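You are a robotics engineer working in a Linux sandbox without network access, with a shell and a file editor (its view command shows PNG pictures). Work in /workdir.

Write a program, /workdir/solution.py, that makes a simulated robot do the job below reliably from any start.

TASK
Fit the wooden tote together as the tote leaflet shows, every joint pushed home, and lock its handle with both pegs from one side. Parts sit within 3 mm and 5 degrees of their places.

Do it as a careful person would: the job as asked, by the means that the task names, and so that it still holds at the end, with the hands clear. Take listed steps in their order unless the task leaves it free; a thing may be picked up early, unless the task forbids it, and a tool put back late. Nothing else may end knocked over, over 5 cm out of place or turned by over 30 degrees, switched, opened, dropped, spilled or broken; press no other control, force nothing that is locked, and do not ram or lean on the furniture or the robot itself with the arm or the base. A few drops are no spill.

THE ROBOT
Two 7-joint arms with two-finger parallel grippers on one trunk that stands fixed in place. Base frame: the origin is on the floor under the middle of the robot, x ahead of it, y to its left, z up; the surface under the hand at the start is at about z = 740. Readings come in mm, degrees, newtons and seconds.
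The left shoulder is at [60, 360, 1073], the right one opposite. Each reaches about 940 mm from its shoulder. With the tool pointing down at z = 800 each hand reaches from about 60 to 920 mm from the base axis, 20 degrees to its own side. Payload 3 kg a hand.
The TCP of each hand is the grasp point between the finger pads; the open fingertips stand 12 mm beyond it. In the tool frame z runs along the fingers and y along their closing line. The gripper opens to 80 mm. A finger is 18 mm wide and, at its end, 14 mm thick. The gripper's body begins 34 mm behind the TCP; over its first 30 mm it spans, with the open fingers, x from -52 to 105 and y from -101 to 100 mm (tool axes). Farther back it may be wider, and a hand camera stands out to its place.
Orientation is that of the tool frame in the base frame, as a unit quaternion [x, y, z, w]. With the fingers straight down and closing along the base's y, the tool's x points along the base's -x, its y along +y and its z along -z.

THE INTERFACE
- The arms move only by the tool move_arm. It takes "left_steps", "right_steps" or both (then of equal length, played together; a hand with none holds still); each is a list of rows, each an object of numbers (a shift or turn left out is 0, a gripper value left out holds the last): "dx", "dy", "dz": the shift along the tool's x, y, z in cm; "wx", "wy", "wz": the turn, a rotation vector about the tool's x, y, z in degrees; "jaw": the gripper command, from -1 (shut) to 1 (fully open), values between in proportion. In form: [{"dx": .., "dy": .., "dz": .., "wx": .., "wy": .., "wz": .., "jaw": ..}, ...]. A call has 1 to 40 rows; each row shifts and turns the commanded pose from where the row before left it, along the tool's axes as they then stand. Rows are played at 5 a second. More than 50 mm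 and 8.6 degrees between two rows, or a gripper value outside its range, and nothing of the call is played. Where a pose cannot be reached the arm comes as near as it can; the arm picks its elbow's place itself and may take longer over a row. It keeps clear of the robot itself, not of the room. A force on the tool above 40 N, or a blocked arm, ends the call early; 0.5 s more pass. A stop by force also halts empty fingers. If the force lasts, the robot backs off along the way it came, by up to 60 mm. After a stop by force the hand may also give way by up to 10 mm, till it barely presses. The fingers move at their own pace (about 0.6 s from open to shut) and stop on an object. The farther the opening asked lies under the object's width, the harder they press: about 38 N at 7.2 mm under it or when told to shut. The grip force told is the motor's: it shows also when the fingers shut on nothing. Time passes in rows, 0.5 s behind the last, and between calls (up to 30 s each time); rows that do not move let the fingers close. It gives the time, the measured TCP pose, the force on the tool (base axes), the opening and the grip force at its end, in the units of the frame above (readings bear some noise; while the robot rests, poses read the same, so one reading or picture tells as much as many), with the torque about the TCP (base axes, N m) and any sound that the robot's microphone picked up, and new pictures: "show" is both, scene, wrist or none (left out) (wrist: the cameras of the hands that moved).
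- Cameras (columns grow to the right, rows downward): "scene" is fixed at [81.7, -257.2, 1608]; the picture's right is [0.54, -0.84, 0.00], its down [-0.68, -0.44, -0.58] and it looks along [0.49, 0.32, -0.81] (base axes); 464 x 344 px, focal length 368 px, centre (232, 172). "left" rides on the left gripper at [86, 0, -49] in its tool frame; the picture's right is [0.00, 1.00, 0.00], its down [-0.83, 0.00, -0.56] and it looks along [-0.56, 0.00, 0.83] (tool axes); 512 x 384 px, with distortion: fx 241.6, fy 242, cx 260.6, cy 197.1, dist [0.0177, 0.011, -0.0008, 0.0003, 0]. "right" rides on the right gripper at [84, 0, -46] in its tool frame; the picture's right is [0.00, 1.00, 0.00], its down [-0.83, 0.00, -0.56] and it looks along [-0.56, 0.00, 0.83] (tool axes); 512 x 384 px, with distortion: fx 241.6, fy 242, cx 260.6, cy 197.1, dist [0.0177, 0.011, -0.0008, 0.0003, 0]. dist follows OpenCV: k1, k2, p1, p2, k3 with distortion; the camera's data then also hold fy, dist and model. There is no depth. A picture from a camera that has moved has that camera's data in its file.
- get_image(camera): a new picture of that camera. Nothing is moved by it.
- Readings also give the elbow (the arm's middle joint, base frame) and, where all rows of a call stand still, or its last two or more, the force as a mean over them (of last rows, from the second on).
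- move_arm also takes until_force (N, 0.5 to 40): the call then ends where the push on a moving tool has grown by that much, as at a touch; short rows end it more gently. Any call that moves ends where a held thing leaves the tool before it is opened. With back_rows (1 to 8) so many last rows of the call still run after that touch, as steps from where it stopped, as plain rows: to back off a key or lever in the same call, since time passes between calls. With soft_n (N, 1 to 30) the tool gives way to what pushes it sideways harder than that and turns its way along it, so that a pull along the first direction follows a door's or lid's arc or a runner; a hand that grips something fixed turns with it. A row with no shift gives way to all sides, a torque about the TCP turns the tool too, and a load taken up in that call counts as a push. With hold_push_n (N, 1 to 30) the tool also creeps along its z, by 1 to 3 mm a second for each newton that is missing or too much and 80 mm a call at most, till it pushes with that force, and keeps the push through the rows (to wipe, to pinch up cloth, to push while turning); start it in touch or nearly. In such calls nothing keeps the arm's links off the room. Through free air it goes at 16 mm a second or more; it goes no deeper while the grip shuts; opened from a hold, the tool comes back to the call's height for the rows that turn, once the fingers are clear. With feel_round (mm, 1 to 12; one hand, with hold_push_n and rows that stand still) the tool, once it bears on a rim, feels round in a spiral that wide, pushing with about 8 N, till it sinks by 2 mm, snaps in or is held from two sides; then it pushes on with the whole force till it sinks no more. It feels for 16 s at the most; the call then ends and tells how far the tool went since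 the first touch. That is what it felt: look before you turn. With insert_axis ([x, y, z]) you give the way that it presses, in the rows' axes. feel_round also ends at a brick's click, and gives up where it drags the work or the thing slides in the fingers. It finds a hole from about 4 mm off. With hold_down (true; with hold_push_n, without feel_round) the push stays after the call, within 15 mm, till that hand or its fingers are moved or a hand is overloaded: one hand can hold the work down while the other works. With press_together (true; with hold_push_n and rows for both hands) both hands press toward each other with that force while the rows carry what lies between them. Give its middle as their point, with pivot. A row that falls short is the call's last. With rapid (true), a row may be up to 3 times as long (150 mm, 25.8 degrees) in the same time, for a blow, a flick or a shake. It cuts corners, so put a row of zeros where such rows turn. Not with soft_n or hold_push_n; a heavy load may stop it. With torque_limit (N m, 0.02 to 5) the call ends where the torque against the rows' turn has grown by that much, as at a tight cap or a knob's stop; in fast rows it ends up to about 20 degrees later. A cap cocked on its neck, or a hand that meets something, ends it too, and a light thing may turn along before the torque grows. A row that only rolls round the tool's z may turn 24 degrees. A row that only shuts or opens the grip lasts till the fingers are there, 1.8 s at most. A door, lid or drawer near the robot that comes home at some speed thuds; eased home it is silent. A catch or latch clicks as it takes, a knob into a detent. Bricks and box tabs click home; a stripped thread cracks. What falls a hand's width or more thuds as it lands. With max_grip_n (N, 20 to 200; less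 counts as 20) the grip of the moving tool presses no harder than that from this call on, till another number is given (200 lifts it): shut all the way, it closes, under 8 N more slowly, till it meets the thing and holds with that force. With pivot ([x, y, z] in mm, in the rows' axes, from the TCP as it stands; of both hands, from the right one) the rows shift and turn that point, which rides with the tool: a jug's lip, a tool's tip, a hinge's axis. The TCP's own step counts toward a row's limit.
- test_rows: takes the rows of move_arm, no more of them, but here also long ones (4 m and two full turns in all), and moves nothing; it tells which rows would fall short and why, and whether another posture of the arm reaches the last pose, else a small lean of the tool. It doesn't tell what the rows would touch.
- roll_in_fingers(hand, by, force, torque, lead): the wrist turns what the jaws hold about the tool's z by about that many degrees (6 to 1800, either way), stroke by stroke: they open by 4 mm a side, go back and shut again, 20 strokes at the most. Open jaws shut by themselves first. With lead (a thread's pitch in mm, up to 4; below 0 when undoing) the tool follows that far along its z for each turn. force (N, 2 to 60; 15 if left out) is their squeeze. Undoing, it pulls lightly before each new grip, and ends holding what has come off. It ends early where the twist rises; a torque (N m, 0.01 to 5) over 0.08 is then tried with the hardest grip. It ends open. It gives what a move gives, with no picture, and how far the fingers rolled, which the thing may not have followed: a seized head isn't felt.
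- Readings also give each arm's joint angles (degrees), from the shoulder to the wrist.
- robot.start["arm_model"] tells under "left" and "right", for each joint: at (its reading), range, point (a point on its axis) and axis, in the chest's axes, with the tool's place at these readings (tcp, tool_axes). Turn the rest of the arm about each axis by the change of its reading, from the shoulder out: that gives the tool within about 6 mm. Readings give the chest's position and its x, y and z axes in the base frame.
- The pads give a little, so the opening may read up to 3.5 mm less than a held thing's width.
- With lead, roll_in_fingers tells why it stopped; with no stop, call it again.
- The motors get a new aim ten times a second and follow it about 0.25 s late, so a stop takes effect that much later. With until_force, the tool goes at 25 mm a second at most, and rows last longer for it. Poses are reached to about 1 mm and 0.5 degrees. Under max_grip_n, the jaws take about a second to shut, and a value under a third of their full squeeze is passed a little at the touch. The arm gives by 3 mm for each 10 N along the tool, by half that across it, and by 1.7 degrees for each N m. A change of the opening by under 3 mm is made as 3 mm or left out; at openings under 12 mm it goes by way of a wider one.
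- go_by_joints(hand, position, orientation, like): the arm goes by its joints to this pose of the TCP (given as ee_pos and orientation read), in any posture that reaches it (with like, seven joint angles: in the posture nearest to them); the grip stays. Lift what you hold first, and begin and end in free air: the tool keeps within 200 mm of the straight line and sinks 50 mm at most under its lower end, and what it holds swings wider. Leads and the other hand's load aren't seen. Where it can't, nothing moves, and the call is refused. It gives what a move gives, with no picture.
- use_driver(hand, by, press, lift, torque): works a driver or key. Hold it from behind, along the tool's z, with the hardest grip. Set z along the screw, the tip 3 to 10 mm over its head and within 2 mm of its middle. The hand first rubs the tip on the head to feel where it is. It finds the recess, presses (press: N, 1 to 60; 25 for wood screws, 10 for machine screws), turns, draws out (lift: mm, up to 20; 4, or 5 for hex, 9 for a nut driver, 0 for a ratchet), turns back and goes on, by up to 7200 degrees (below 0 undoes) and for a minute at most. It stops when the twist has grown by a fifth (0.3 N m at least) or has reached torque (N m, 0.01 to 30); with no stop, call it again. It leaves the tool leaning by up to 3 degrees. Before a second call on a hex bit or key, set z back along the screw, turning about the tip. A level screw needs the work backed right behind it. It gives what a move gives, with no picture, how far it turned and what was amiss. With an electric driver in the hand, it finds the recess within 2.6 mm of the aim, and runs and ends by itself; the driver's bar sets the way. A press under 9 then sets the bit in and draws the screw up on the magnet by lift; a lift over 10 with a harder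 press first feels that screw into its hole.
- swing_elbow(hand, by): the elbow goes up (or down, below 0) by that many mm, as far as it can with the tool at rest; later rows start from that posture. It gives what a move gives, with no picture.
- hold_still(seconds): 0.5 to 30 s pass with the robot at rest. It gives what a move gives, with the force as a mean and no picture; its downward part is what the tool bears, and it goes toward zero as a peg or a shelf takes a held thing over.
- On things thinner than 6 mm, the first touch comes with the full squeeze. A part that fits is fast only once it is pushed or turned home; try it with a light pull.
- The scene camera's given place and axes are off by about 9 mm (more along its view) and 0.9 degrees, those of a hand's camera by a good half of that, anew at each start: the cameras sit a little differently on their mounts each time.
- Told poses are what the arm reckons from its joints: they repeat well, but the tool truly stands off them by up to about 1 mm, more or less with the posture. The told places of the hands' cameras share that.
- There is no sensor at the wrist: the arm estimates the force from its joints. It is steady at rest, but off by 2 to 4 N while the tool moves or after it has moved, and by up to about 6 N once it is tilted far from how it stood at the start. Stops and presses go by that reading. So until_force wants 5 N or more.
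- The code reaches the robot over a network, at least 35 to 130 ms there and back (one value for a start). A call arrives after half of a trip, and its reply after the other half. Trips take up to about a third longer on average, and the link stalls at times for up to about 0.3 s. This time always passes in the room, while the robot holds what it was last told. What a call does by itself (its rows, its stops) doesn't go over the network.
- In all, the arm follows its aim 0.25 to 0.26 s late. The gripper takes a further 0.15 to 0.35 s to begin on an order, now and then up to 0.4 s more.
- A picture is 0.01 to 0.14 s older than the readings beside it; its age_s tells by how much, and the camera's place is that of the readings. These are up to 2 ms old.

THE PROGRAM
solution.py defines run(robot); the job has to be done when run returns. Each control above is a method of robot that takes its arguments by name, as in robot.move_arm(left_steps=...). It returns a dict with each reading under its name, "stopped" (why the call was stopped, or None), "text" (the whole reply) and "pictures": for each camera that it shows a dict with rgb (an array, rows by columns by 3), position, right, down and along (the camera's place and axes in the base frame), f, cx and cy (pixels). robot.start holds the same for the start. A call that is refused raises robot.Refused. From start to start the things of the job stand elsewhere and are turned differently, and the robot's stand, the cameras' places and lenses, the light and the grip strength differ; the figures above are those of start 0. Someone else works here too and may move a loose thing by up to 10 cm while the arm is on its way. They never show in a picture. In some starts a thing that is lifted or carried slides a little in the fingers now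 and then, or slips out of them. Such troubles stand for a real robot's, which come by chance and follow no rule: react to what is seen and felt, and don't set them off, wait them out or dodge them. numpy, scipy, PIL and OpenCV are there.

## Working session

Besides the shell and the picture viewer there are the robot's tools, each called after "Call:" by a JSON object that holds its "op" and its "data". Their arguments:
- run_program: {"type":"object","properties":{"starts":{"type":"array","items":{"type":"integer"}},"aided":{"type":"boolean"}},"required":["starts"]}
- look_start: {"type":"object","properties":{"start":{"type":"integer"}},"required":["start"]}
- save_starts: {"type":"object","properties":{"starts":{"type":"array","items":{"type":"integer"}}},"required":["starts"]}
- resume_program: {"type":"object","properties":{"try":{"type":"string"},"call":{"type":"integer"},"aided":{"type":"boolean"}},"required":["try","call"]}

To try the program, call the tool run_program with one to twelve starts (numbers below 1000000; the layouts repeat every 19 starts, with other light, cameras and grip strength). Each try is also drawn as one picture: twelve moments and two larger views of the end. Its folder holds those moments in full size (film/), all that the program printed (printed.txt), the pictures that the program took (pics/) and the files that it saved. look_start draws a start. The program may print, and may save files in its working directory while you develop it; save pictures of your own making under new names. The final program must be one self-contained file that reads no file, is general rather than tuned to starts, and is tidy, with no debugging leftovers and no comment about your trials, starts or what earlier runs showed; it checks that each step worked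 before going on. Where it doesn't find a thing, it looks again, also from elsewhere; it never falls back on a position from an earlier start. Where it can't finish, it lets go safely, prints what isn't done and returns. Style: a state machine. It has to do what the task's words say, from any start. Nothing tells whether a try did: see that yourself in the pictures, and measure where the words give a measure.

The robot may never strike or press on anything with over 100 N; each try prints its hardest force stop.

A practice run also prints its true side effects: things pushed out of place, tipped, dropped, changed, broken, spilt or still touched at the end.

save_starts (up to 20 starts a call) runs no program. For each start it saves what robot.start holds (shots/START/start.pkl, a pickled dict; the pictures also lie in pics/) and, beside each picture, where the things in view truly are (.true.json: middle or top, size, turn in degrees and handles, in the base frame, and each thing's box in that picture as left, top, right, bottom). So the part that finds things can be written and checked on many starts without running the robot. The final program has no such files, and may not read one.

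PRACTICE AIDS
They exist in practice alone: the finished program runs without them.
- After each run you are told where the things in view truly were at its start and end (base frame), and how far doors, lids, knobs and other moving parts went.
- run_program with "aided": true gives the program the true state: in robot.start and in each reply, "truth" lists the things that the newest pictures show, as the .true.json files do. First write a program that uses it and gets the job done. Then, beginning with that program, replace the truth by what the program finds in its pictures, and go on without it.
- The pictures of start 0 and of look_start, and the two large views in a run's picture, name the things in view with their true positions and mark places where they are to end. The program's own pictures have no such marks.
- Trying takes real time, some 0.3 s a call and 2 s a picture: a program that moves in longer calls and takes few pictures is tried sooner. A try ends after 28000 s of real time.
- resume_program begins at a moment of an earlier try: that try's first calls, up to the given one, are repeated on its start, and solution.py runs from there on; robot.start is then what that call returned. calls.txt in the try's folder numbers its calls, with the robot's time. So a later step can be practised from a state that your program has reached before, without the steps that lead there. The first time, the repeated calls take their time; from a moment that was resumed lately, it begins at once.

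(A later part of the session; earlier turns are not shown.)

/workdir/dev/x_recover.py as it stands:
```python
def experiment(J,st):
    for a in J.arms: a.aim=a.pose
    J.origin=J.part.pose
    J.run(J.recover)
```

```bash
cd /workdir && cat dev/build.py; sed -n 140,520p src/50_job.py
```

```text
"""build.py [extra.py] [run:time ...]"""
import sys,glob,pickle,base64,os
os.chdir('/workdir'); a=sys.argv[1:]
s=''.join(open(f).read() for f in sorted(glob.glob('src/*.py')))+open('dev/log.py').read()
if a and a[0].endswith('.py'): s+=open(a.pop(0)).read()
blobs={}
for x in a:
    run,t=x.split(':')
    S=pickle.load(open(f'runs/{run}/snap.pkl','rb')); t=min(S,key=lambda u:abs(u-float(t))); S[t]['views']=pickle.load(open(f'runs/{run}/views.pkl','rb'))[:8]; blobs[t]=base64.b64encode(pickle.dumps(S[t])).decode()
    print(run,S[t]['state'],t,'call',min((l.split() for l in open(f'runs/{run}/calls.txt')),key=lambda l:abs(float(l[1])-t))[0])
open('solution.py','w').write(s+f'BLOBS={blobs!r}\n'+open('dev/main.py').read()); compile(open('solution.py').read(),'s','exec')
    corner = shift(z=high[2, 3] - low[2, 3]) @ low
    return [corner, end] if apart(corner, high)[0] > 40 and apart(corner, low)[0] > 5 else [end]


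# ---------------------------------------------------------------- the job

SIGHTS = [      # what each camera looks at, in a first and a second round: target, distance, bearing, slope
    {"left": [((690, 200), 430, 0, 66), ((660, 500), 430, 45, 60), ((660, 60), 400, -65, 60)],
     "right": [((720, -80), 430, 0, 66), ((640, 160), 400, 70, 60), ((640, -160), 400, -35, 64)]},
    {"left": [((520, 400), 380, 10, 75), ((480, 180), 380, -40, 72), ((720, 330), 360, -15, 55)],
     "right": [((520, -180), 380, -10, 75), ((500, 60), 380, 45, 72), ((740, -40), 360, 30, 55)]},
]
PATIENCE = 10       # how many troubles the job may meet before it is given up
STIFFNESS = 2.1     # of the arm, N/mm
SEAT, HOLD = 11, 28         # N: to push a board home, and to hold the tote down
PUSH, CATCH = 7, 4.8        # N: to push a peg home, and what tells that it has caught

# how far a thing may be from where it is expected, in mm and degrees
ON_TABLE = np.array([15, 15, 0.5, 0.1, 0.1, 8])
ON_STAND = np.array([5, 5, 2, 2, 3, 4])
ADRIFT = np.array([8, 8, 8, 8, 6, 6])
NUDGED = np.array([5, 5, 1, 0.3, 0.3, 3])
IN_HAND = np.array([4, 0.5, 4, 0.1, 4, 0.3])
LID_IN_HAND = np.array([4, 0.5, 4, 0.5, 4, 3])
COCKED = np.array([4, 1.5, 4, 3, 4, 3])
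IN_JOINT = np.array([2, 2, 5, 1, 2, 1])
IN_HOLE = np.array([5, 0.5, 0.5, 0, 1, 1])

# offsets along and across a joint that are tried in turn where a part lands on an edge
ACROSS = [(0, 0), (0, 0.6), (0, -0.6), (0.4, 0), (0, 1.2), (0, -1.2), (1.2, 0), (-1.2, 0), (1.2, 0.6), (-1.2, -0.6),
          (1.2, -0.6), (-1.2, 0.6), (0, 1.8), (0, -1.8)]
ALONG = [(0, 0), (0.8, 0), (-0.8, 0), (0, 0.4), (0, -0.4), (1.6, 0), (-1.6, 0), (0.8, 0.4), (-0.8, -0.4),
         *[(side * far, 0) for far in (2.4, 3.2, 4.0, 4.8) for side in (1, -1)]]
AROUND = [(0, 0), *[radius * np.array([np.sin(angle), np.cos(angle)]) for radius, count in ((0.9, 5), (1.8, 9))
                    for angle in np.arange(count) * 4 * np.pi / count]]
PROBES = np.array([(0, 0), (-1, 0), (1, 0), (0, 1), (0, -1), (-2, 0), (2, 0),
                   (-1, 1), (1, -1), (-1, -1), (1, 1), (-3, 0), (3, 0)]) * (1.6, 1.2)
LAP = [(56, 6, ACROSS), (28, -6, ALONG)]    # first into the slots, a little to one end; then along them till the notches meet
STAGES = {      # where edges meet on the way in: distance from home, shift along the joint before it, offsets to try
    "end": [(17, 0, ACROSS)], "side": LAP, "divider": LAP, "lid": [(6, 0, AROUND)], "handle": [],
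}
FORKING = [     # the handle's way into its forks; see tipped()
    [(-3.5, -3.5, -3.5, -4, -4, 0), (-3.5, -3.5, -3.5, -4, -8, 22), (-3.5, -3.5, -3.5, 4.5, -5, 22)],
    [(-3.5, 0, -3.5, 4.5, -5, 22)], [(2.5, 0, -3.5, 4.5, -5, 22)], [(2.5, 0.3, -3.5, 4.5, 4.5, 22)], [(2.5, 1, 1, 4.5, 4.5, 22)],
    [(2, 3, 3, 4.5, 4.5, 10), (1.5, 4, 4, 5, 5, 4), (1.5, 4.2, 4.2, 7, 7, 0)], [(0, 0, 0, 7, 7, 0)], [(0, 0, 0, 12, 12, 0)]]


def tipped(lead, side, along, across1, across2, depth1, depth2, roll):
    """The handle's pose off its seat, rolled so that its lower edge on that side hangs lowest.

    The edge stands across toward that side, and depth deep, in the leading fork (1) and in the other (2).
    """
    edge = shift(0, 9 * side, -15)
    middle = shift(lead * along, side * (across1 + across2) / 2, TRAVEL["handle"] - (depth1 + depth2) / 2)
    skew = twist(np.array([0, 0, 0, 0, depth1 - depth2, side * (across1 - across2)]) * lead / 200)
    return middle @ edge @ skew @ turn(X, -side * roll) @ inv(edge)


class Job(Mover):
    """The state machine.  Each state is a method that returns the next state."""

    def __init__(self, robot):
        super().__init__(robot)
        self.start_views = [arm.view(robot.start) for arm in self.arms]
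        self.tote = self.room.things[:1]        # the floor and what is fitted on it
        self.arm, self.part = self.arms[0], None
        self.surveyed = self.seat = self.short = self.origin = self.way = self.meeting = self.goal = self.idle = None
        self.presses = self.drags = self.troubles = 0

    def run(self, state):
        while state and self.troubles < PATIENCE + 4:
            snapshot(self, state)
            try:
                state = state()
            except (Trouble, self.arm.robot.Refused) as trouble:
                log("Trouble:", trouble)
                print(f"Trouble: {trouble}.")
                self.troubles += 1
                state = self.recover
        if self.loose():
            print("Not fitted: " + ", ".join(part.kind for part in self.loose()) + ".")

    def home(self):
        """Where the part in work is to go."""
        return self.tote[0].pose @ self.seat

    def loose(self):
        return [thing for kind in ORDER for thing in self.room.things if thing.kind == kind and thing not in self.tote]

    def touching(self, thing):
        """The other things that this one rests on or bears."""
        return [other for other in self.room.things if other is not thing and other.holder is None
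                and clearance(thing.shape, thing.pose, [other]) < 2]

    # ------------------------------------------------------------ finding the things

    def find(self, things, plan, arms=()):
        """Fit things that stand together where they were, or else where the views show them clearly better."""
        body, others = Body(things, ON_TABLE, footing(things[0].pose)), [thing for thing in self.room.things if thing not in things]
        fit(plan.views, [body], others, COARSE)
        polish(plan.views, body, others)
        frame, match = body.frame, body.match
        if match < 0.78:
            about = [Thing(thing.kind, shift(z=TABLE) @ seat) for thing, seat in zip(things, body.seats)]
            spots = [(score - 0.3 * (clearance(things[0].shape, place @ about[0].pose, others) < -4), place)
                     for score, place in plan.spot(about, 6)]
            spots.sort(key=lambda spot: -spot[0])
            places = [place @ shift(z=TABLE) for score, place in spots[:3] if score > spots[0][0] - 0.25]
            if arms:
                body.first = places[0]
                body.put(places[0])
                fit(plan.views, [body], others, WIDE, arms)
            if body.match < 0.78:
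                polish(plan.views, best_fit(plan.views, body, places, others, len(places), WIDE), others)
            if body.match < match + 0.1:
                body.put(frame)
                body.match = match
        log("  find", things[0].kind, told(body), check(things[0]))
        return body

    def survey(self):
        """Find the kit as it is laid out, and how the cameras sit on the hands."""
        views, groups, self.start_views = self.start_views, kit(), []
        for sights in SIGHTS:
            views = views + self.scan(sights)
            for arm in self.arms:
                balance(arm, views)
            plan, bodies, self.room.things = Plan(views), [], []
            for group in groups:
                bodies.append(self.find(group, plan, () if bodies else self.arms))
                self.room.things += group
            fit(views, bodies, (), COARSE, self.arms)
            for body in bodies:
                polish(views, body, self.room.things)
            fit(views, bodies, (), FINE[2:], self.arms)
            log("survey", [round(b.match, 2) for b in bodies], [untwist(inv(a.told_mount) @ a.mount)[:3] for a in self.arms])
            if min(body.match for body in bodies) > 0.66:
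                break
        else:
            raise Trouble("not all of the kit is found")
        self.room.measure(plan)
        self.tote, self.surveyed = self.room.things[:1], (views, self.room.copy())
        return self.arrange

    def refit(self, views, part, hands=()):
        """Fit a loose part where it was, or a little way along its slot.  It gives the match."""
        others = [*self.room.things, *hands]
        if (level := lying(part)) is not None:
            body = best_fit(views, Body([part], ON_TABLE), [level], others)
            polish(views, body, others)
        else:
            frames = [part.pose @ shift(x) @ turn(Y, pitch) for x in range(-24, 25, 2) for pitch in (-3, 0, 3)]
            body = best_fit(views, Body([part], ADRIFT if part.holder else ON_STAND), [part.pose], others)
            if part.kind != "peg":
                better_fit(views, body, frames, others, margin=0)
        log("  see", part.kind, views[-1].id, told(body), check(part))
        return body.match

    def search(self):
        """Look over the whole table and find every thing anew.  The tote and one of the parts that come next are needed."""
        views = []
        for sights in SIGHTS:
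            views += (fresh := self.scan(sights))
            for view in fresh:
                if view.arm.load:
                    self.in_hand(view)
            plan, parts = Plan(views), sorted(self.loose(), key=lambda part: part is not self.part)
            tote = self.find(self.tote, plan)
            for stand in self.room.things:
                if stand.shape.paint == "blue":
                    self.find([stand, *[part for part in self.touching(stand) if part in parts]], plan)
            missing = [part for part in parts if not (part.holder or self.locate(part, views))]
            if tote.match > 0.55 and all(part.kind != self.loose()[0].kind for part in missing):
                return self.choose if len(self.tote) > 1 else self.arrange
        raise Trouble(f"the {missing[0].kind if missing else 'tote'} is not found")

    def locate(self, part, views):
        """Find a loose part about where it was, or else look closely wherever its paint has turned up.  True if it is found."""
        pose, middle = part.pose, part.shape.bounds.mean(0)
        if part is not self.part and (agreement(views, part, self.room.things) > 0.55 or self.refit(views, part) > 0.7):
            return True
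        jolts = [turn(X, roll) for roll in (0, 90, -90)] + [*map(twist, RANDOM.normal(size=(21, 6)) * (8, 6, 3, 0.12, 0.12, 0.08))]
        if self.refit(views, part) > 0.7 or self.try_poses(part, views, pose @ jolts):
            if self.try_poses(part, self.peek(apply(part.pose, middle)) or views, part.pose @ jolts[:8], 0.62):
                return True
        space = self.room.box()
        for place in Cloud(views, part, self.room, space, 5).lumps(Cloud(self.surveyed[0], part, self.surveyed[1], space, 5)):
            near = self.peek(place)
            box = (place + (1.5 * part.shape.radius + 10) * np.array([[-1], [1]])).clip(*space)
            log("  lump", place)
            poses = Cloud(views + near, part, self.room, box, part.shape.radius / 28).poses()
            if self.try_poses(part, near if len(near) > 1 else near + views, poses, free=True):
                return True
        part.pose = pose
        return False

    def try_poses(self, part, views, poses, enough=0.7, free=False):
        """Fit the part from each of these poses; if it lies free, it can't be within another thing.  True if it fits well."""
        solids = [thing for thing in self.room.things if free and thing is not part and thing.holder is None]
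        body = best_fit(views, Body([part], ADRIFT, solids=solids), poses, self.room.things, len(poses))
        if free:
            shake(views, body, self.room.things)
        part.pose = righted(part.kind, part.pose)
        log("  hunt", part.kind, len(poses), views[0].id, told(body), show(part.pose), check(part))
        return body.match > enough + 8 * free / max(body.count, 1)

    # ------------------------------------------------------------ choosing what to do next

    def arrange(self):
        """Rehearse the job.  If some move is too cramped or too far, drag the floor to a better place first."""
        def worry(costs):
            return sum(max(cost - COMFORT, 0) for cost in costs.values())

        costs = rehearse(self.room, self.arms, np.zeros(3), ORDER)
        hard = [kind for kind in ORDER if costs[kind] > COMFORT]
        log("rehearsal", {k: round(float(c), 1) for k, c in costs.items()})
        self.part, self.way, best = self.tote[0], None, (worry(costs) - 2, 0)
        for way in drag_ways(self.room, self.arms, self.part) if hard and self.drags < 3 else ():
            if best[0] == 0 and np.linalg.norm(way) > np.linalg.norm(self.way) + 1:
                break
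            if worry(rehearse(self.room, self.arms, way, hard)) <= best[0]:
                costs = rehearse(self.room, self.arms, way, ORDER)
                if (rating := (worry(costs), sum(costs.values()) + np.linalg.norm(way) / 10)) < best:
                    self.way, best = way, rating
        return self.choose if self.way is None else self.drag

    def choose(self):
        """Take the next part in the leaflet's order, and plan its move."""
        if not self.loose():
            return self.finish
        kind, floor, self.presses = self.loose()[0].kind, self.tote[0].pose, 0
        for part, seat in itertools.product(self.loose(), open_seats(self.tote, kind)):
            if part.kind == kind and part.holder is None and in_joint(kind, part.pose, floor @ seat):
                self.part, self.seat = part, seat
                return self.press
        steps = plan_step(self.room, self.arms, self.tote, kind)
        for self.part, seat, (_, *move) in sorted(steps, key=lambda step: (step[0].holder is None, slant(step[0].pose) < 10)):
            if self.part.holder and (self.room.failed[self.part.holder.grip] >= 2 or self.blocked(seat)):
                return self.set_down
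            if self.blocked(seat):
                continue
            if move:
                self.arm, self.arm.grip, seat, self.short = move
                self.seat, self.meeting = inv(floor) @ seat, None
                log("choose", kind, self.arm.hand, round(_, 1), self.arm.grip.name, self.short)
                return self.bring if self.part.holder else self.fetch
            if state := self.make_way(seat):
                return state
        self.part = steps[self.troubles % len(steps)][0]        # each gets a closer look in turn
        raise Trouble(f"there is no way to bring the {kind}")

    def blocked(self, seat):
        """Whether another loose part lies in the way to that seat."""
        part, others = self.part, [other for other in self.loose() if other is not self.part and other.holder is None]
        return any(clearance(part.shape, short_of(part.kind, seat, distance), others) < 1 for distance in (0, 25, 50, 75))

    def make_way(self, seat):
        """The state that helps when no one grip both takes the part and puts it in: drag it, pass it on or put it down."""
        part = self.part
        for self.way in drag_ways(self.room, self.arms, part) if part.kind in ("lid", "handle") and lying(part) is not None else ():
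            moved = self.room.copy()
            double = moved.things[self.room.things.index(part)]
            double.pose = shift(*self.way) @ part.pose
            if plan_move(moved, dict.fromkeys(self.arms, 0), double, seat)[0] < COMFORT - 3:
                return self.drag
        _, *relay = plan_relay(self.room, self.arms, part, [self.tote[0].pose @ free for free in open_seats(self.tote, part.kind)])
        if relay:
            self.arm, self.arm.grip, self.other(self.arm).grip, self.meeting = relay
            log("choose relay", part.kind, self.arm.hand, round(_, 1), self.arm.grip.name, self.other(self.arm).grip.name, show(self.meeting))
            return self.pass_on if part.holder else self.fetch
        if part.holder:
            return self.set_down
        racked = slant(part.pose) < 25 and any(thing.shape.paint == "blue" for thing in self.touching(part))
        ways = () if racked or self.drags >= 10 else drag_ways(self.room, self.arms, part, 220)
        self.way = max(ways, key=lambda way: elbow_room(self.room, self.arms, part, way) - np.linalg.norm(way) / 60, default=None)
        return None if self.way is None else self.drag

    def drag(self):
        """Bear on a thing with the shut fingers and slide it along the table."""
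        thing, way = self.part, self.way
        self.drags += 1
        _, self.arm, tool, joints = plan_drag(self.room, self.arms, thing, way)
        arm = self.arm
        log("drag", thing.kind, arm.hand, way)
        self.park(self.other(arm))
        arm.jaws(0)
        self.travel(arm, shift(z=70) @ thing.pose @ tool, joints)
        if self.refit([arm.look()], thing) < 0.6:
            raise Trouble(f"the {thing.kind} is not where it was")
        force, upright = 14 if thing.kind == "floor" else 5, lying(thing) is not None
        self.bear(arm, thing.pose @ tool, force)
        arm.line(shift(*way) @ arm.aim, 4, rest=2, until_force=force + 12)
        log("  dragged", arm.force)
        arm.line(shift(z=75) @ arm.aim, 15)
        frames = [shift(*share * way) @ thing.pose @ turn(Z, yaw) for share in np.arange(0, 1.11, 0.05) for yaw in range(-6, 7, 2)]
        thing.pose = shift(*way) @ thing.pose
        if not upright:
            return self.search
        body = best_fit([arm.look()], Body([thing], ON_TABLE), frames, self.room.things)
        log("  lies", told(body), check(thing))
        if body.match < 0.7:
            raise Trouble(f"the {thing.kind} did not follow the fingers")
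        return self.arrange if thing.kind == "floor" else self.choose

    def bear(self, arm, touch, force):
        """Lower the fingers to where they should touch, and on till they press with that force."""
        if not (arm.line(shift(z=30) @ touch) and arm.line(shift(z=5) @ touch, 8, until_force=10)):
            raise Trouble("the fingers met something on their way down")
        idle = arm.rest()[2]
        for depth in np.arange(force / 6, force / STIFFNESS + 8, 1.5):
            arm.line(shift(z=-depth) @ touch, 4, rest=2)
            if arm.force[2] - idle > force:
                log("  bears", round(depth, 1), arm.force, idle)
                return
        raise Trouble("the fingers found nothing to bear on")

    # ------------------------------------------------------------ taking a part

    def grasp(self, arm, far, hands=()):
        """Look at the part on the way down to it, and shut the fingers on it.  False if there turns out to be no room for that."""
        part, grip = self.part, arm.grip
        arm.jaws(grip.opening)
        way, before = grip.way(part.place(), 0, far), part.pose
        try:
            self.swing_over(arm, way[1], self.room.posture(arm, way)[1])
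        except Trouble:
            self.room.failed[grip] += 1
            raise
        views = [arm.look()]
        for distance, approach in ((far, self.come_down), (35, self.close_in)):
            approach(arm, *grip.way(part.place(), distance))
            views.append(arm.look())
            if self.refit(views, part, hands) < 0.6 or agreement(views[-1:], part, [*self.room.things, *hands]) < 0.5:
                part.pose = before
                raise Trouble(f"the {part.kind} is not where it was")
        onset, back = grip.way(part.place(), 0, far)
        if min(self.room.hand_room(onset, grip.opening, [part]), clearance(hand_shape(grip.opening), onset, hands)) < 1:
            arm.line(back)
            self.room.failed[grip] += 1
            return False
        if arm.line(onset, 10, until_force=12) or apart(arm.pose, onset)[0] < 5 and arm.line(shift(z=2) @ arm.aim):
            arm.jaws(0)
            log("  gap", arm.gap, arm.force)
        if abs(arm.gap - grip.width) > 3:
            self.room.failed[grip] += 1
            raise Trouble(f"the fingers did not get round the {part.kind}")
        return True

    def fetch(self):
        """Grip the part and lift it."""
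        arm, part, grip = self.arm, self.part, self.arm.grip
        self.park(self.other(arm))
        if not self.grasp(arm, 90):
            return self.choose
        self.origin, stands = part.pose, [thing for thing in self.touching(part) if thing.kind in ("long stand", "short stand")]
        part.pose, part.holder, arm.load = inv(grip.tool), arm, part
        if stands and 1.5 < slant(self.origin) < 25 and abs(self.origin[2, 1]) < 0.1:
            arm.line(levelled(part.shape, self.origin) @ grip.tool, 2)
        low = arm.aim
        if arm.line(shift(z=40) @ low, 10) and arm.line(shift(z=90) @ low):
            view = arm.look()
            self.in_hand(view)
            if all(self.stays(stand, view) for stand in stands):
                return self.bring if self.meeting is None else self.choose
        self.check_grip()
        arm.line(low, 10, until_force=8)
        self.let_go()
        self.room.failed[grip] += 1
        raise Trouble(f"the {part.kind} did not come free")

    def stays(self, stand, view):
        """Whether a stand has stayed on the table, as far as the view tells."""
        body = Body([copy.copy(stand)], NUDGED)
        fit([view], [body], [thing for thing in self.room.things if thing is not stand], COARSE)
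        log("  stand", told(body))
        return body.match > 0.45 or body.count < 80

    def let_go(self):
        arm, part = self.arm, self.part
        arm.jaws(arm.grip.width + 8)
        part.pose, part.holder, arm.load = part.place(), None, None
```

```bash
cd /workdir && sed -n 520,871p src/50_job.py; python dev/build.py dev/x_recover.py 067_start901234:673.6; sed -n 255,275p runs/067_start901234/log.txt; ls runs/066_start901234/pics | sed -n 1,400p | grep png | tail -60 | tr '\n' ' '
```

```text
        part.pose, part.holder, arm.load = part.place(), None, None

    def pass_on(self):
        """Hold the part out in the air and take it over with the other hand."""
        giver, taker, part = self.arm, self.other(self.arm), self.part
        self.park(taker)
        self.go(giver, self.meeting @ inv(part.pose))
        self.check_grip()
        if self.grasp(taker, 130, [Thing("hand", giver.pose, hand_shape(round(giver.gap)))]):
            giver.jaws(giver.grip.opening)
            part.pose, part.holder, taker.load, giver.load, self.arm = inv(taker.grip.tool), taker, part, None, taker
            giver.line(giver.aim @ shift(z=-120), 15)
            self.park(giver)
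            self.in_hand(taker.look())
        return self.choose

    def set_down(self):
        """Put the held part down on a free place on the table, or else right where it is."""
        arm = self.arm = next(arm for arm in self.arms if arm.load)
        self.part = arm.load
        self.troubles += 1
        with contextlib.suppress(Trouble):
            self.park(self.other(arm))
            _, tool, joints = plan_rest(self.room, arm)
            if tool is not None:
                self.travel(arm, shift(z=30) @ tool, joints)
        arm.line(shift(z=TABLE - 4 - self.outline(arm, arm.aim)[:, 2].min()) @ arm.aim, 4, until_force=6)
        self.let_go()
        arm.line(shift(*90 * way_out(arm.aim)) @ arm.aim, 10)
        return self.carry_on()

    def check_grip(self):
        if self.arm.gap < self.arm.grip.width - 4:
            raise Trouble(f"the {self.part.kind} slipped out of the fingers")

    def in_hand(self, view):
        """Find how the part lies between the pads: it can slide and pivot on them, and is seldom cocked out of their plane.

        If it is not seen well, it is taken to lie as before.
        """
        self.check_grip()
        part, others, lid = self.part, self.room.things, self.part.kind == "lid"
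        before, body = part.pose, Body([part], LID_IN_HAND if lid else IN_HAND, part.pose @ self.arm.grip.tool)
        frame, (x, _, z, _, pivot, _) = body.frame, untwist(body.frame)
        body.first = flat = twist(np.array([x, 0, z, 0, pivot, 0]))
        fit([view], [body], others, COARSE)
        if body.match < 0.75:
            down = view.tool[2, :3] * (-1, 0, -1)
            slides = [shift(*down * slide + y * Y) @ flat @ turn(Y, pivot)
                      for slide in range(0, 26, 2) for y in (-1, 0, 1) for pivot in np.arange(-30, 31, 1.5)]
            better_fit([view], body, slides, others, 4, FINE)
        if body.match < 0.7:
            tips = [start @ turn(X, a) @ turn(Z, b)
                    for start in (frame, body.frame) for a, b in itertools.product(range(-8, 9, 2), repeat=2)]
            body.play = COCKED
            better_fit([view], body, tips, others, 6)
        body.first = np.eye(4)
        log("  in hand", view.id, told(body), self.arm.gap)
        if body.match < (0.42 if lid else 0.62):
            part.pose = before
        elif part.kind == "peg":
            part.pose = part.pose @ turn(X, np.degrees(np.arctan(part.pose[1, 2] / part.pose[1, 1])))

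    # ------------------------------------------------------------ lining a part up

    def level_tote(self):
        """The tote as a body to be fitted, set level on the table."""
        tote = Body(self.tote, NUDGED)
        tote.first = footing(self.tote[0].pose) @ shift(z=18)
        tote.put(tote.first)
        return tote

    def sight(self, views, tote):
        """Take one more picture, and find both the held part and the tote."""
        views.append(self.arm.look())
        self.in_hand(views[-1])
        self.find_tote(views, tote)

    def find_tote(self, views, tote):
        """Fit the tote where it was, or else as it may have been nudged."""
        before = tote.frame
        fit(views, [tote], self.room.things, COARSE)
        if tote.match < 0.75:
            nudges = [before @ shift(x, y) @ turn(Z, yaw)
                      for x, y in itertools.product(range(-10, 11, 2), repeat=2) for yaw in range(-4, 5)]
            best_fit(views[-1:], tote, [tote.frame, *nudges], self.room.things, 4)
        log("  tote", told(tote), check(self.tote[0]))
        if tote.match < 0.58:
            raise Trouble("the tote is not where it was")

    def find_fork(self, view):
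        """An end board has some play, so a peg's hole is placed by the top of its own fork."""
        seat = footing(self.home()) @ shift(z=18 + self.seat[2, 3])
        fork = Body([Thing("fork top", seat)], np.array([2, 1.5, 0.1, 0.05, 0.05, 0.3]))
        frames = [seat @ shift(x, y) for x, y in itertools.product(np.arange(-4, 4.1, 0.25), repeat=2)]
        best_fit([view], fork, frames, [Thing("peg", self.part.place())], 6, FINE[2:])
        log("  fork", view.id, told(fork))
        Body(self.tote, NUDGED).put((fork.frame if fork.match > 0.6 else seat) @ inv(self.seat))

    def tool_for(self, distance, up=0):
        """The tool's pose with the held part that far short of its seat."""
        return shift(z=up) @ short_of(self.part.kind, self.home(), distance) @ inv(self.part.pose)

    def near_side(self):
        """1 if the arm's shoulder lies on the positive side across the joint, else -1."""
        return np.sign(apply(inv(self.home()), self.arm.chain.points[0])[1])

    def overlook(self):
        """A pose above the seat from which the camera looks down on the nearer joint."""
        kind = self.part.kind
        tool = self.tool_for(TRAVEL[kind] + (-14 if kind == "peg" else 5), 50)
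        aside = 65 * self.near_side() * self.home()[:3, 1] if kind == "handle" else 0
        return shift(*unit(tool[:3, 0] * (1, 1, 0)) * (40 if kind in ("side", "handle") else 0) + aside) @ tool

    def bring(self):
        """Carry the part over its joint."""
        self.park(self.other(self.arm))
        _, joints = self.room.posture(self.arm, [self.tool_for(0), self.tool_for(TRAVEL[self.part.kind], 40)])
        self.travel(self.arm, self.overlook(), joints)
        return self.align

    def align(self):
        """Bring the part square before its joint, by sight."""
        arm, peg = self.arm, self.part.kind == "peg"
        views, tote, hover = [], self.level_tote(), TRAVEL[self.part.kind] + (8 if peg else 12)
        self.sight(views, tote)
        cost, self.short, _ = put_costs(self.room, self.part, inv(self.part.pose), arm.grip.width, self.home())[0]
        if cost > NO_WAY:
            raise Trouble(f"the {self.part.kind} has turned too far in the fingers")
        if peg:
            self.steady(inv(self.part.pose))
            self.find_fork(arm.look())
        tool = self.tool_for(hover)
        if not (arm.path([shift(z=43) @ tool, shift(z=2) @ tool @ turn(Z, 1.3)], 15) and arm.line(tool)):
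            raise Trouble(f"the {self.part.kind} met something before its joint")
        for _ in range(2):
            if peg:
                self.in_hand(arm.look())
            else:
                self.sight(views, tote)
            miss = untwist(inv(arm.pose) @ self.tool_for(hover))
            log("  askew", miss * [1, 1, 1, 57, 57, 57])
            if np.degrees(np.linalg.norm(miss[3:])) < 0.3:
                break
            arm.settle(arm.aim @ twist(miss))
        for distance in (6, 3):
            arm.line(shift(*self.axes() @ ((0, 0, TRAVEL[self.part.kind] + distance) - self.tip())) @ arm.aim, 8)
        self.goal, self.idle = shift(*self.axes()[:, 2] * -self.tip()[2]) @ arm.aim @ self.part.pose, arm.rest()
        log("    from", self.tip())
        return self.pin if peg else self.insert

    def steady(self, tool):
        """Hold the tote down with the other hand, or the peg would shove it away."""
        arm, helper = self.arm, self.other(self.arm)
        _, touch, joints = plan_hold(self.room, helper, self.tote[0].pose, self.home(), stroke(arm, arm.joints, tool, self.home()))
        if touch is None:
            raise Trouble("the other hand can't hold the tote")
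        log("  hold", round(_, 1), show(touch))
        helper.jaws(0)
        self.travel(helper, shift(z=40) @ touch, joints)
        self.bear(helper, touch, HOLD)

    def let_up(self):
        """Take the other hand off the tote."""
        helper = self.other(self.arm)
        if not parked(helper):
            helper.line(shift(z=40) @ helper.aim, 8)
            self.park(helper)

    # ------------------------------------------------------------ putting a part in

    def axes(self):
        return self.home()[:3, :3] @ joint_axes(self.part.kind)

    def tip(self):
        """How far the leading edge of the held part stands from home, in the joint's axes."""
        lead = LEADS[self.part.kind]
        return (apply(self.arm.pose @ self.part.pose, lead) - apply(self.home(), lead)) @ self.axes()

    def advance(self, *stops, **options):
        """Aim the leading edge at these places in turn.  True if it got to the last one freely."""
        arm = self.arm
        arm.path([shift(*self.axes() @ stop) @ self.goal @ inv(self.part.pose) for stop in stops], 5, rest=2, **options)
        lag = self.tip()[2] - stops[-1][2] + self.resistance() / STIFFNESS
        log("    ", np.array(stops[-1]), self.tip(), ((arm.force - self.idle) @ self.axes()).round(1), round(lag, 1))
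        self.check_grip()
        return not arm.stopped and lag < 2.3

    def resistance(self):
        return (self.arm.force - self.idle) @ self.axes()[:, 2]

    def shifted(self):
        """Look how far the part has moved in the fingers; it is aimed by its new place from then on."""
        part, held = self.part, self.part.pose
        self.in_hand(self.arm.look())
        moved = np.abs(apply(inv(held) @ part.pose, part.shape.bounds) - part.shape.bounds).max()
        if moved < 0.7:
            part.pose = held
        return moved

    def insert(self):
        """Lower the part into its joint.  Where it lands on an edge, lift it a little and try beside that."""
        arm, kind, aside = self.arm, self.part.kind, np.zeros(2)
        if kind == "handle":
            seat = self.home()
            lead, side = np.sign(arm.pose[:3, 0] @ seat[:3, 0]), self.near_side()
            for way in FORKING:
                arm.path([seat @ tipped(lead, side, *stop) @ inv(seat) @ self.goal @ inv(self.part.pose) for stop in way], 4, rest=2)
                log("    roll", way[-1], self.tip(), ((arm.force - self.idle) @ self.axes()).round(1))
            if self.shifted() > 6.5:
                raise Trouble("the handle caught on a fork")
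        for catch, along, taps in STAGES[kind]:
            stops = [(*aside, catch + 4)] if catch < TRAVEL[kind] else []
            for aside in aside + (along, 0) + np.array(taps):
                if self.advance(*stops, (*aside, catch + 2), (*aside, catch - 3.7)):
                    if catch < 10 or self.advance((*aside, max(catch - 9, self.short))):
                        break
                stops = [(*aside, catch + 3)]
                self.advance(*stops)
                if catch == TRAVEL[kind]:       # it hangs free here, so any miss of its aim is the arm's own
                    self.goal = shift(*0.7 * self.axes()[:, :2] @ (aside - self.tip()[:2])) @ self.goal
                self.shifted()
            else:
                raise Trouble(f"the {kind} did not go in")
        if not self.advance((*aside, max(self.short, 2)), until_force=10) and self.tip()[2] > self.short + 6:
            raise Trouble(f"the {kind} stuck in its joint")
        if not self.short:
            for depth in (-4, -6.5, -9):
                self.advance((*aside, depth))
                if self.resistance() > SEAT and self.tip()[2] < 1.5:
                    break
            self.advance((*aside, 0))
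        return self.release

    def pin(self):
        """Push the peg through fork and handle.  If it catches early, draw it back and try beside that."""
        mouth = TRAVEL["peg"]
        for aside in PROBES:
            if (short := self.push_peg(aside)) < mouth - 28:
                self.advance((*aside, short - 1))
                return self.release
            self.advance((*aside, mouth + 5))
            self.shifted()
        raise Trouble("the peg did not go in")

    def push_peg(self, aside):
        """Push the peg on in small steps till it sticks, and sway it where it meets the handle.  It gives how far it is from home."""
        mouth, sway, sways = TRAVEL["peg"], 0, [2.5, -2.5, 4.5, -4.5]
        distance = mouth + 3
        self.advance((*aside, distance + 2), (*aside, distance))
        while distance > -16:
            if self.resistance() < (CATCH if distance > 0 else PUSH):
                distance -= 2 if self.resistance() > 2 or not 4 < distance < mouth - 6 else 3.5
                sway *= distance > mouth - 30
            elif sways and mouth - 28 <= self.tip()[2] < mouth - 12:
                sway = sways.pop(0)
            else:
                return self.tip()[2]
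            self.advance((aside[0], aside[1] + sway, distance))
        raise Trouble("the peg missed the fork")

    def release(self):
        arm = self.arm
        self.let_go()
        if self.part.kind == "peg":
            arm.line(shift(*8 * self.axes()[:, 2]) @ arm.aim, 8)
            self.let_up()
        arm.line(shift(z=70) @ arm.aim, 15)
        return self.check

    def check(self):
        """Look whether the part is home."""
        part, kind, view = self.part, self.part.kind, self.arm.look()
        self.find_tote([view], self.level_tote())
        if kind == "peg":
            self.find_fork(view)
        part.pose = self.home()
        body = Body([part], IN_HOLE if kind == "peg" else IN_JOINT)
        fit([view], [body], self.room.things, COARSE)
        if body.match < 0.75 or kind == "peg":
            frames = [short_of(kind, self.home(), distance) @ turn(Y, pivot)
                      for distance in range(TRAVEL[kind] + 2) for pivot in ([0] if kind == "peg" else range(-12, 13, 2))]
            best_fit([view], body, frames, self.room.things, 4)
        short = shortfall(kind, part.pose, self.home())
        log("  seated", view.id, told(body), check(part), "short", round(short, 1), true_peg(self))
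        if body.match < 0.55:
            part.pose = self.home()
            raise Trouble(f"the {kind} is not seen in its joint")
        if short < (0.7 if kind == "peg" else 2.5) + 0.4 * self.presses:
            part.pose = self.home()
            self.tote.append(part)
            self.room.failed.clear()
            return self.choose
        if self.presses >= 5:
            raise Trouble(f"the {kind} does not go home")
        return self.press

    def press(self):
        """Push the part home with the shut fingers."""
        part, kind, seat = self.part, self.part.kind, self.home()
        self.presses += 1
        _, *press = plan_press(self.room, {self.arm: 0, self.other(self.arm): 4}, part, [seat, part.pose], pushes(kind))
        if not press:
            raise Trouble(f"there is no way to press the {kind} home")
        self.arm, tool, joints = press
        arm, start = self.arm, short_of(kind, seat, shortfall(kind, part.pose, seat) + 7) @ tool
        log("  press", arm.hand)
        self.park(self.other(arm))
        arm.jaws(0)
        self.travel(arm, shift(z=70) @ start, joints)
        if not (arm.line(shift(z=25) @ start) and arm.line(start, 8, until_force=10)):
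            raise Trouble(f"the fingers met something at the {kind}")
        if kind == "peg":
            self.steady(tool)
        arm.line(short_of(kind, seat, -10) @ tool, 2 if kind == "peg" else 4, until_force=PUSH if kind == "peg" else 18)
        log("    pressed", apply(inv(seat) @ arm.pose @ inv(tool), np.zeros(3)), arm.force)
        arm.line(short_of(kind, arm.aim @ inv(tool), 8) @ tool, 8)
        self.let_up()
        arm.line(shift(z=70) @ short_of(kind, seat, 10) @ tool, 15)
        return self.check

    # ------------------------------------------------------------ troubles and the end

    def recover(self):
        """Get the hands free of the work."""
        for arm in self.arms:
            arm.rest()
            if arm.load and arm.gap < arm.grip.width - 4:
                log("LOST", arm.load.kind, show(arm.pose), "from", show(self.origin))
                arm.load.pose, arm.load.holder, arm.load = self.origin, None, None
            if not (arm.load or parked(arm)) and arm.grip and 3 < arm.gap < arm.grip.opening - 3:
                arm.jaws(arm.grip.opening)
        arm, part = self.arm, self.arm.load
        self.room.failed[arm.grip] += bool(part)
        if part and self.meeting is None and in_joint(part.kind, part.place(), self.home(), 15):
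            arm.line(shift(*self.axes()[:, 2] * (TRAVEL[part.kind] + 20 - shortfall(part.kind, part.place(), self.home()))) @ arm.aim, 6)
        for arm in (self.other(self.arm), self.arm):
            if not parked(arm):
                arm.line(shift(*70 * way_out(arm.aim)) @ arm.aim, 10)
                with contextlib.suppress(Trouble):      # the other arm may have to go first
                    self.park(arm)
        return self.carry_on()

    def carry_on(self):
        """After a trouble: look at everything anew, or else give up."""
        if self.troubles < PATIENCE:
            return self.search if self.surveyed else self.survey
        return self.set_down if any(arm.load for arm in self.arms) else self.finish

    def finish(self):
        for arm in self.arms:
            self.park(arm)
067_start901234 fetch 673.6 call 388
== insert t=662.1 real=658
     [0.  0.  2.3] [0.13 0.33 2.29] [ 0.7  3.5 -0.3] -0.1
     [0. 0. 2.] [0.13 0.33 2.39] [ 0.7  3.4 -0.3] 0.3
     [ 0.  0. -4.] [-0.18  0.15  0.49] [5.2 3.5 9.6] 9.1
     [ 0.   0.  -6.5] [-0.64  0.03  0.49] [ 5.7  3.  15.9] 14.6
     [0. 0. 0.] [-0.17  0.19  0.49] [3.  2.2 0.6] 0.8
== release t=669.3 real=667
== check t=672.6 real=669
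  tote m 0.84/733 [ 0.  -0.1 -0.1 -0.   0.  -0.1] 
  seated 90 m 0.82/197 [-0.6  0.1 -0.3 -0.9  0.4 -0.1]  short -0.0 
== choose t=673.6 real=671
choose handle right 4.0 ((0, 0, 7), 0, 0, 14, 10) 0
== fetch t=673.6 real=671
  see handle 92 m 0.88/566 [ 0. -0.  0.  0.  0.  0.] 
  see handle 93 m 0.89/808 [ 0.  0.  0.  0. -0.  0.] 
  gap 25.8 [-0.6  1.8  2.3]
    STOP right stopped in row 4 (right hand): the held thing left the tool; the commanded pose is now the measured one
Trouble: the handle slipped out of the fingers
== recover t=696.6 real=688
LOST handle [774.8 -90.8 801.4] yaw -89.93 tilt [ 0.09 -9.93] from [789.35 -90.81 754.94] yaw 89.79 tilt [0.03 0.02]
== search t=706.2 real=694
275_left.png 278_left.png 281_left.png 295_left.png 299_left.png 301_left.png 303_left.png 310_left.png 314_left.png 317_left.png 320_left.png 332_left.png 336_left.png 339_left.png 341_left.png 353_left.png 357_left.png 360_left.png 365_right.png 368_right.png 371_right.png 377_left.png 381_left.png 385_left.png 389_left.png 392_left.png 394_left.png 399_left.png 403_left.png 406_left.png 418_left.png 424_right.png 426_right.png 428_right.png 441_left.png 444_left.png 447_left.png 452_right.png 455_right.png 459_right.png 462_right.png 466_right.png 470_right.png 476_right.png 491_left.png 494_left.png 497_left.png 502_right.png 506_right.png 509_right.png 514_left.png 518_left.png 522_left.png 529_right.png 531_right.png 533_right.png 538_right.png 544_left.png 546_left.png 548_left.png 
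```

```bash
cd /workdir && cat dev/main.py
```

```text
def run(robot):
    try:
        if robot.start['time_s']>1: J,st=restore(robot,BLOBS[min(BLOBS,key=lambda t:abs(t-robot.start['time_s']))])
        else: J=Job(robot); st=J.survey
        if 'experiment' in globals(): experiment(J,st)
        else: J.run(st)
    except Exception: log(_tb.format_exc())
    log('END',_NOW[0]); dump()
```

Call:
{"op": "resume_program", "data": {"try": "runs/066_start901234", "call": 388}}

```text
start 901234: the program ran to its end; ended at 1137 s after 294 calls; force stops 0; side effects: none; picture: runs/071_start901234/film.png
truly, at the start (base frame, mm): tote floor middle [499.0, 98.0, 749.0], turned -66.0 degrees; tote end middle [600.0, 444.0, 819.0], turned -33.0 degrees; tote side middle [655.0, -192.0, 788.0], turned -84.0 degrees; tote divider middle [544.0, 356.0, 788.0], turned -33.0 degrees; locking peg middle [467.0, -143.0, 760.0], turned 81.0 degrees; tote end middle [572.0, 400.0, 819.0], turned -33.0 degrees; tote side middle [707.0, -186.0, 788.0], turned -84.0 degrees; tote divider middle [517.0, 314.0, 788.0], turned -33.0 degrees; locking peg middle [460.0, -191.0, 760.0], turned 81.0 degrees; tote lid middle [745.0, 122.0, 756.0], turned 60.0 degrees; tote handle middle [789.0, -90.0, 755.0], turned -90.0 degrees; peg rest middle [466.0, -168.0, 750.0], turned -99.0 degrees; long board stand middle [558.0, 379.0, 758.0], turned -123.0 degrees; short board stand middle [681.0, -189.0, 758.0], turned 6.0 degrees; wing nut middle [559.0, -480.0, 752.0], turned 110.0 degrees; round spacer middle [632.0, -485.0, 750.0], turned 90.0 degrees
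truly, at the end (base frame, mm): tote floor middle [499.0, 98.0, 749.0], turned -66.0 degrees; tote end middle [540.0, 8.0, 817.0], turned -156.0 degrees; tote side middle [545.0, 119.0, 786.0], turned -66.0 degrees; tote divider middle [483.0, 133.0, 786.0], turned 24.0 degrees; locking peg middle [467.0, -143.0, 760.0], turned 81.0 degrees; tote end middle [458.0, 190.0, 817.0], turned 24.0 degrees; tote side middle [454.0, 78.0, 786.0], turned -66.0 degrees; tote divider middle [515.0, 64.0, 786.0], turned 24.0 degrees; locking peg middle [460.0, -191.0, 760.0], turned 81.0 degrees; tote lid middle [498.0, 99.0, 824.0], turned 114.0 degrees; tote handle middle [812.0, -91.0, 753.0], turned -90.0 degrees
Trouble: there is no way to bring the handle.
Trouble: there is no way to bring the handle.
Trouble: there is no way to bring the handle.
Trouble: there is no way to bring the handle.
Trouble: there is no way to bring the handle.
Trouble: there is no way to bring the handle.
Trouble: there is no way to bring the handle.
Trouble: there is no way to bring the handle.
Not fitted: handle, peg, peg.
```

```bash
cd /workdir; cut -c1-220 runs/071_start901234/log.txt | grep -v "ROUTE\|  see \|  find" | head -150
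```

```text
== recover t=612.8 real=448
== search t=622.6 real=453
  hunt handle 24 8 m 0.84/1153 [ -0.1 -26.3   1.7   3.6   0.1   0.1] [807.79 -92.96 756.43] yaw 89.71 tilt [-0.07  3.62] 
  hunt handle 8 14 m 0.94/724 [ 1.7 -3.7 -3.4 86.1 -0.   0.1] [811.23 -91.26 752.78] yaw 89.77 tilt [  0.06 -57.3 ] 
== choose t=681.2 real=491
Trouble: there is no way to bring the handle
== recover t=681.2 real=491
== search t=692.5 real=497
  hunt handle 8 23 m 0.92/766 [ 0.2 -0.1 -0.2 -0.2  0.1  0.2] [811.11 -91.27 752.77] yaw 89.75 tilt [ 0.02 57.3 ] 
== choose t=746.0 real=535
Trouble: there is no way to bring the handle
== recover t=746.0 real=535
== search t=755.8 real=540
  hunt handle 8 32 m 0.93/715 [ 0.4 -0.1  0.2 -1.  -0.2 -0.3] [811.21 -91.18 752.58] yaw 89.77 tilt [-0.01 57.3 ] 
== choose t=805.2 real=572
Trouble: there is no way to bring the handle
== recover t=805.2 real=573
== search t=815.5 real=578
  hunt handle 8 41 m 0.93/766 [ 0.4  0.2  0.  -0.8 -0.1 -0.2] [811.18 -91.19 752.65] yaw 89.77 tilt [ 0.  57.3] 
== choose t=870.0 real=619
Trouble: there is no way to bring the handle
== recover t=870.0 real=619
== search t=879.9 real=625
  hunt handle 8 50 m 0.93/765 [ 0.3 -0.2  0.3 -0.4 -0.2 -0.3] [811.2  -91.11 752.73] yaw 89.75 tilt [ 0.03 57.3 ] 
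== choose t=934.8 real=661
Trouble: there is no way to bring the handle
== recover t=934.8 real=661
== search t=944.7 real=666
  hunt handle 8 59 m 0.92/767 [ 0.4  0.1  0.3 -1.2 -0.2 -0.3] [811.12 -91.22 752.9 ] yaw 89.75 tilt [-0.02 57.3 ] 
== choose t=999.2 real=701
Trouble: there is no way to bring the handle
== recover t=999.2 real=701
== search t=1009.0 real=706
  hunt handle 8 68 m 0.87/772 [ 0.4 -0.1  0.3 -0.2 -0.1 -0.3] [811.28 -91.1  752.63] yaw 89.78 tilt [  0.01 -57.3 ] 
== choose t=1061.5 real=742
Trouble: there is no way to bring the handle
== recover t=1061.5 real=743
== search t=1071.1 real=748
  hunt handle 8 77 m 0.93/767 [ 0.2 -0.  -0.  -0.9  0.1  0.3] [811.05 -91.21 752.67] yaw 89.76 tilt [ 0.01 57.3 ] 
== choose t=1126.6 real=788
Trouble: there is no way to bring the handle
== recover t=1126.6 real=789
== finish t=1136.6 real=795
END 1136.6
```

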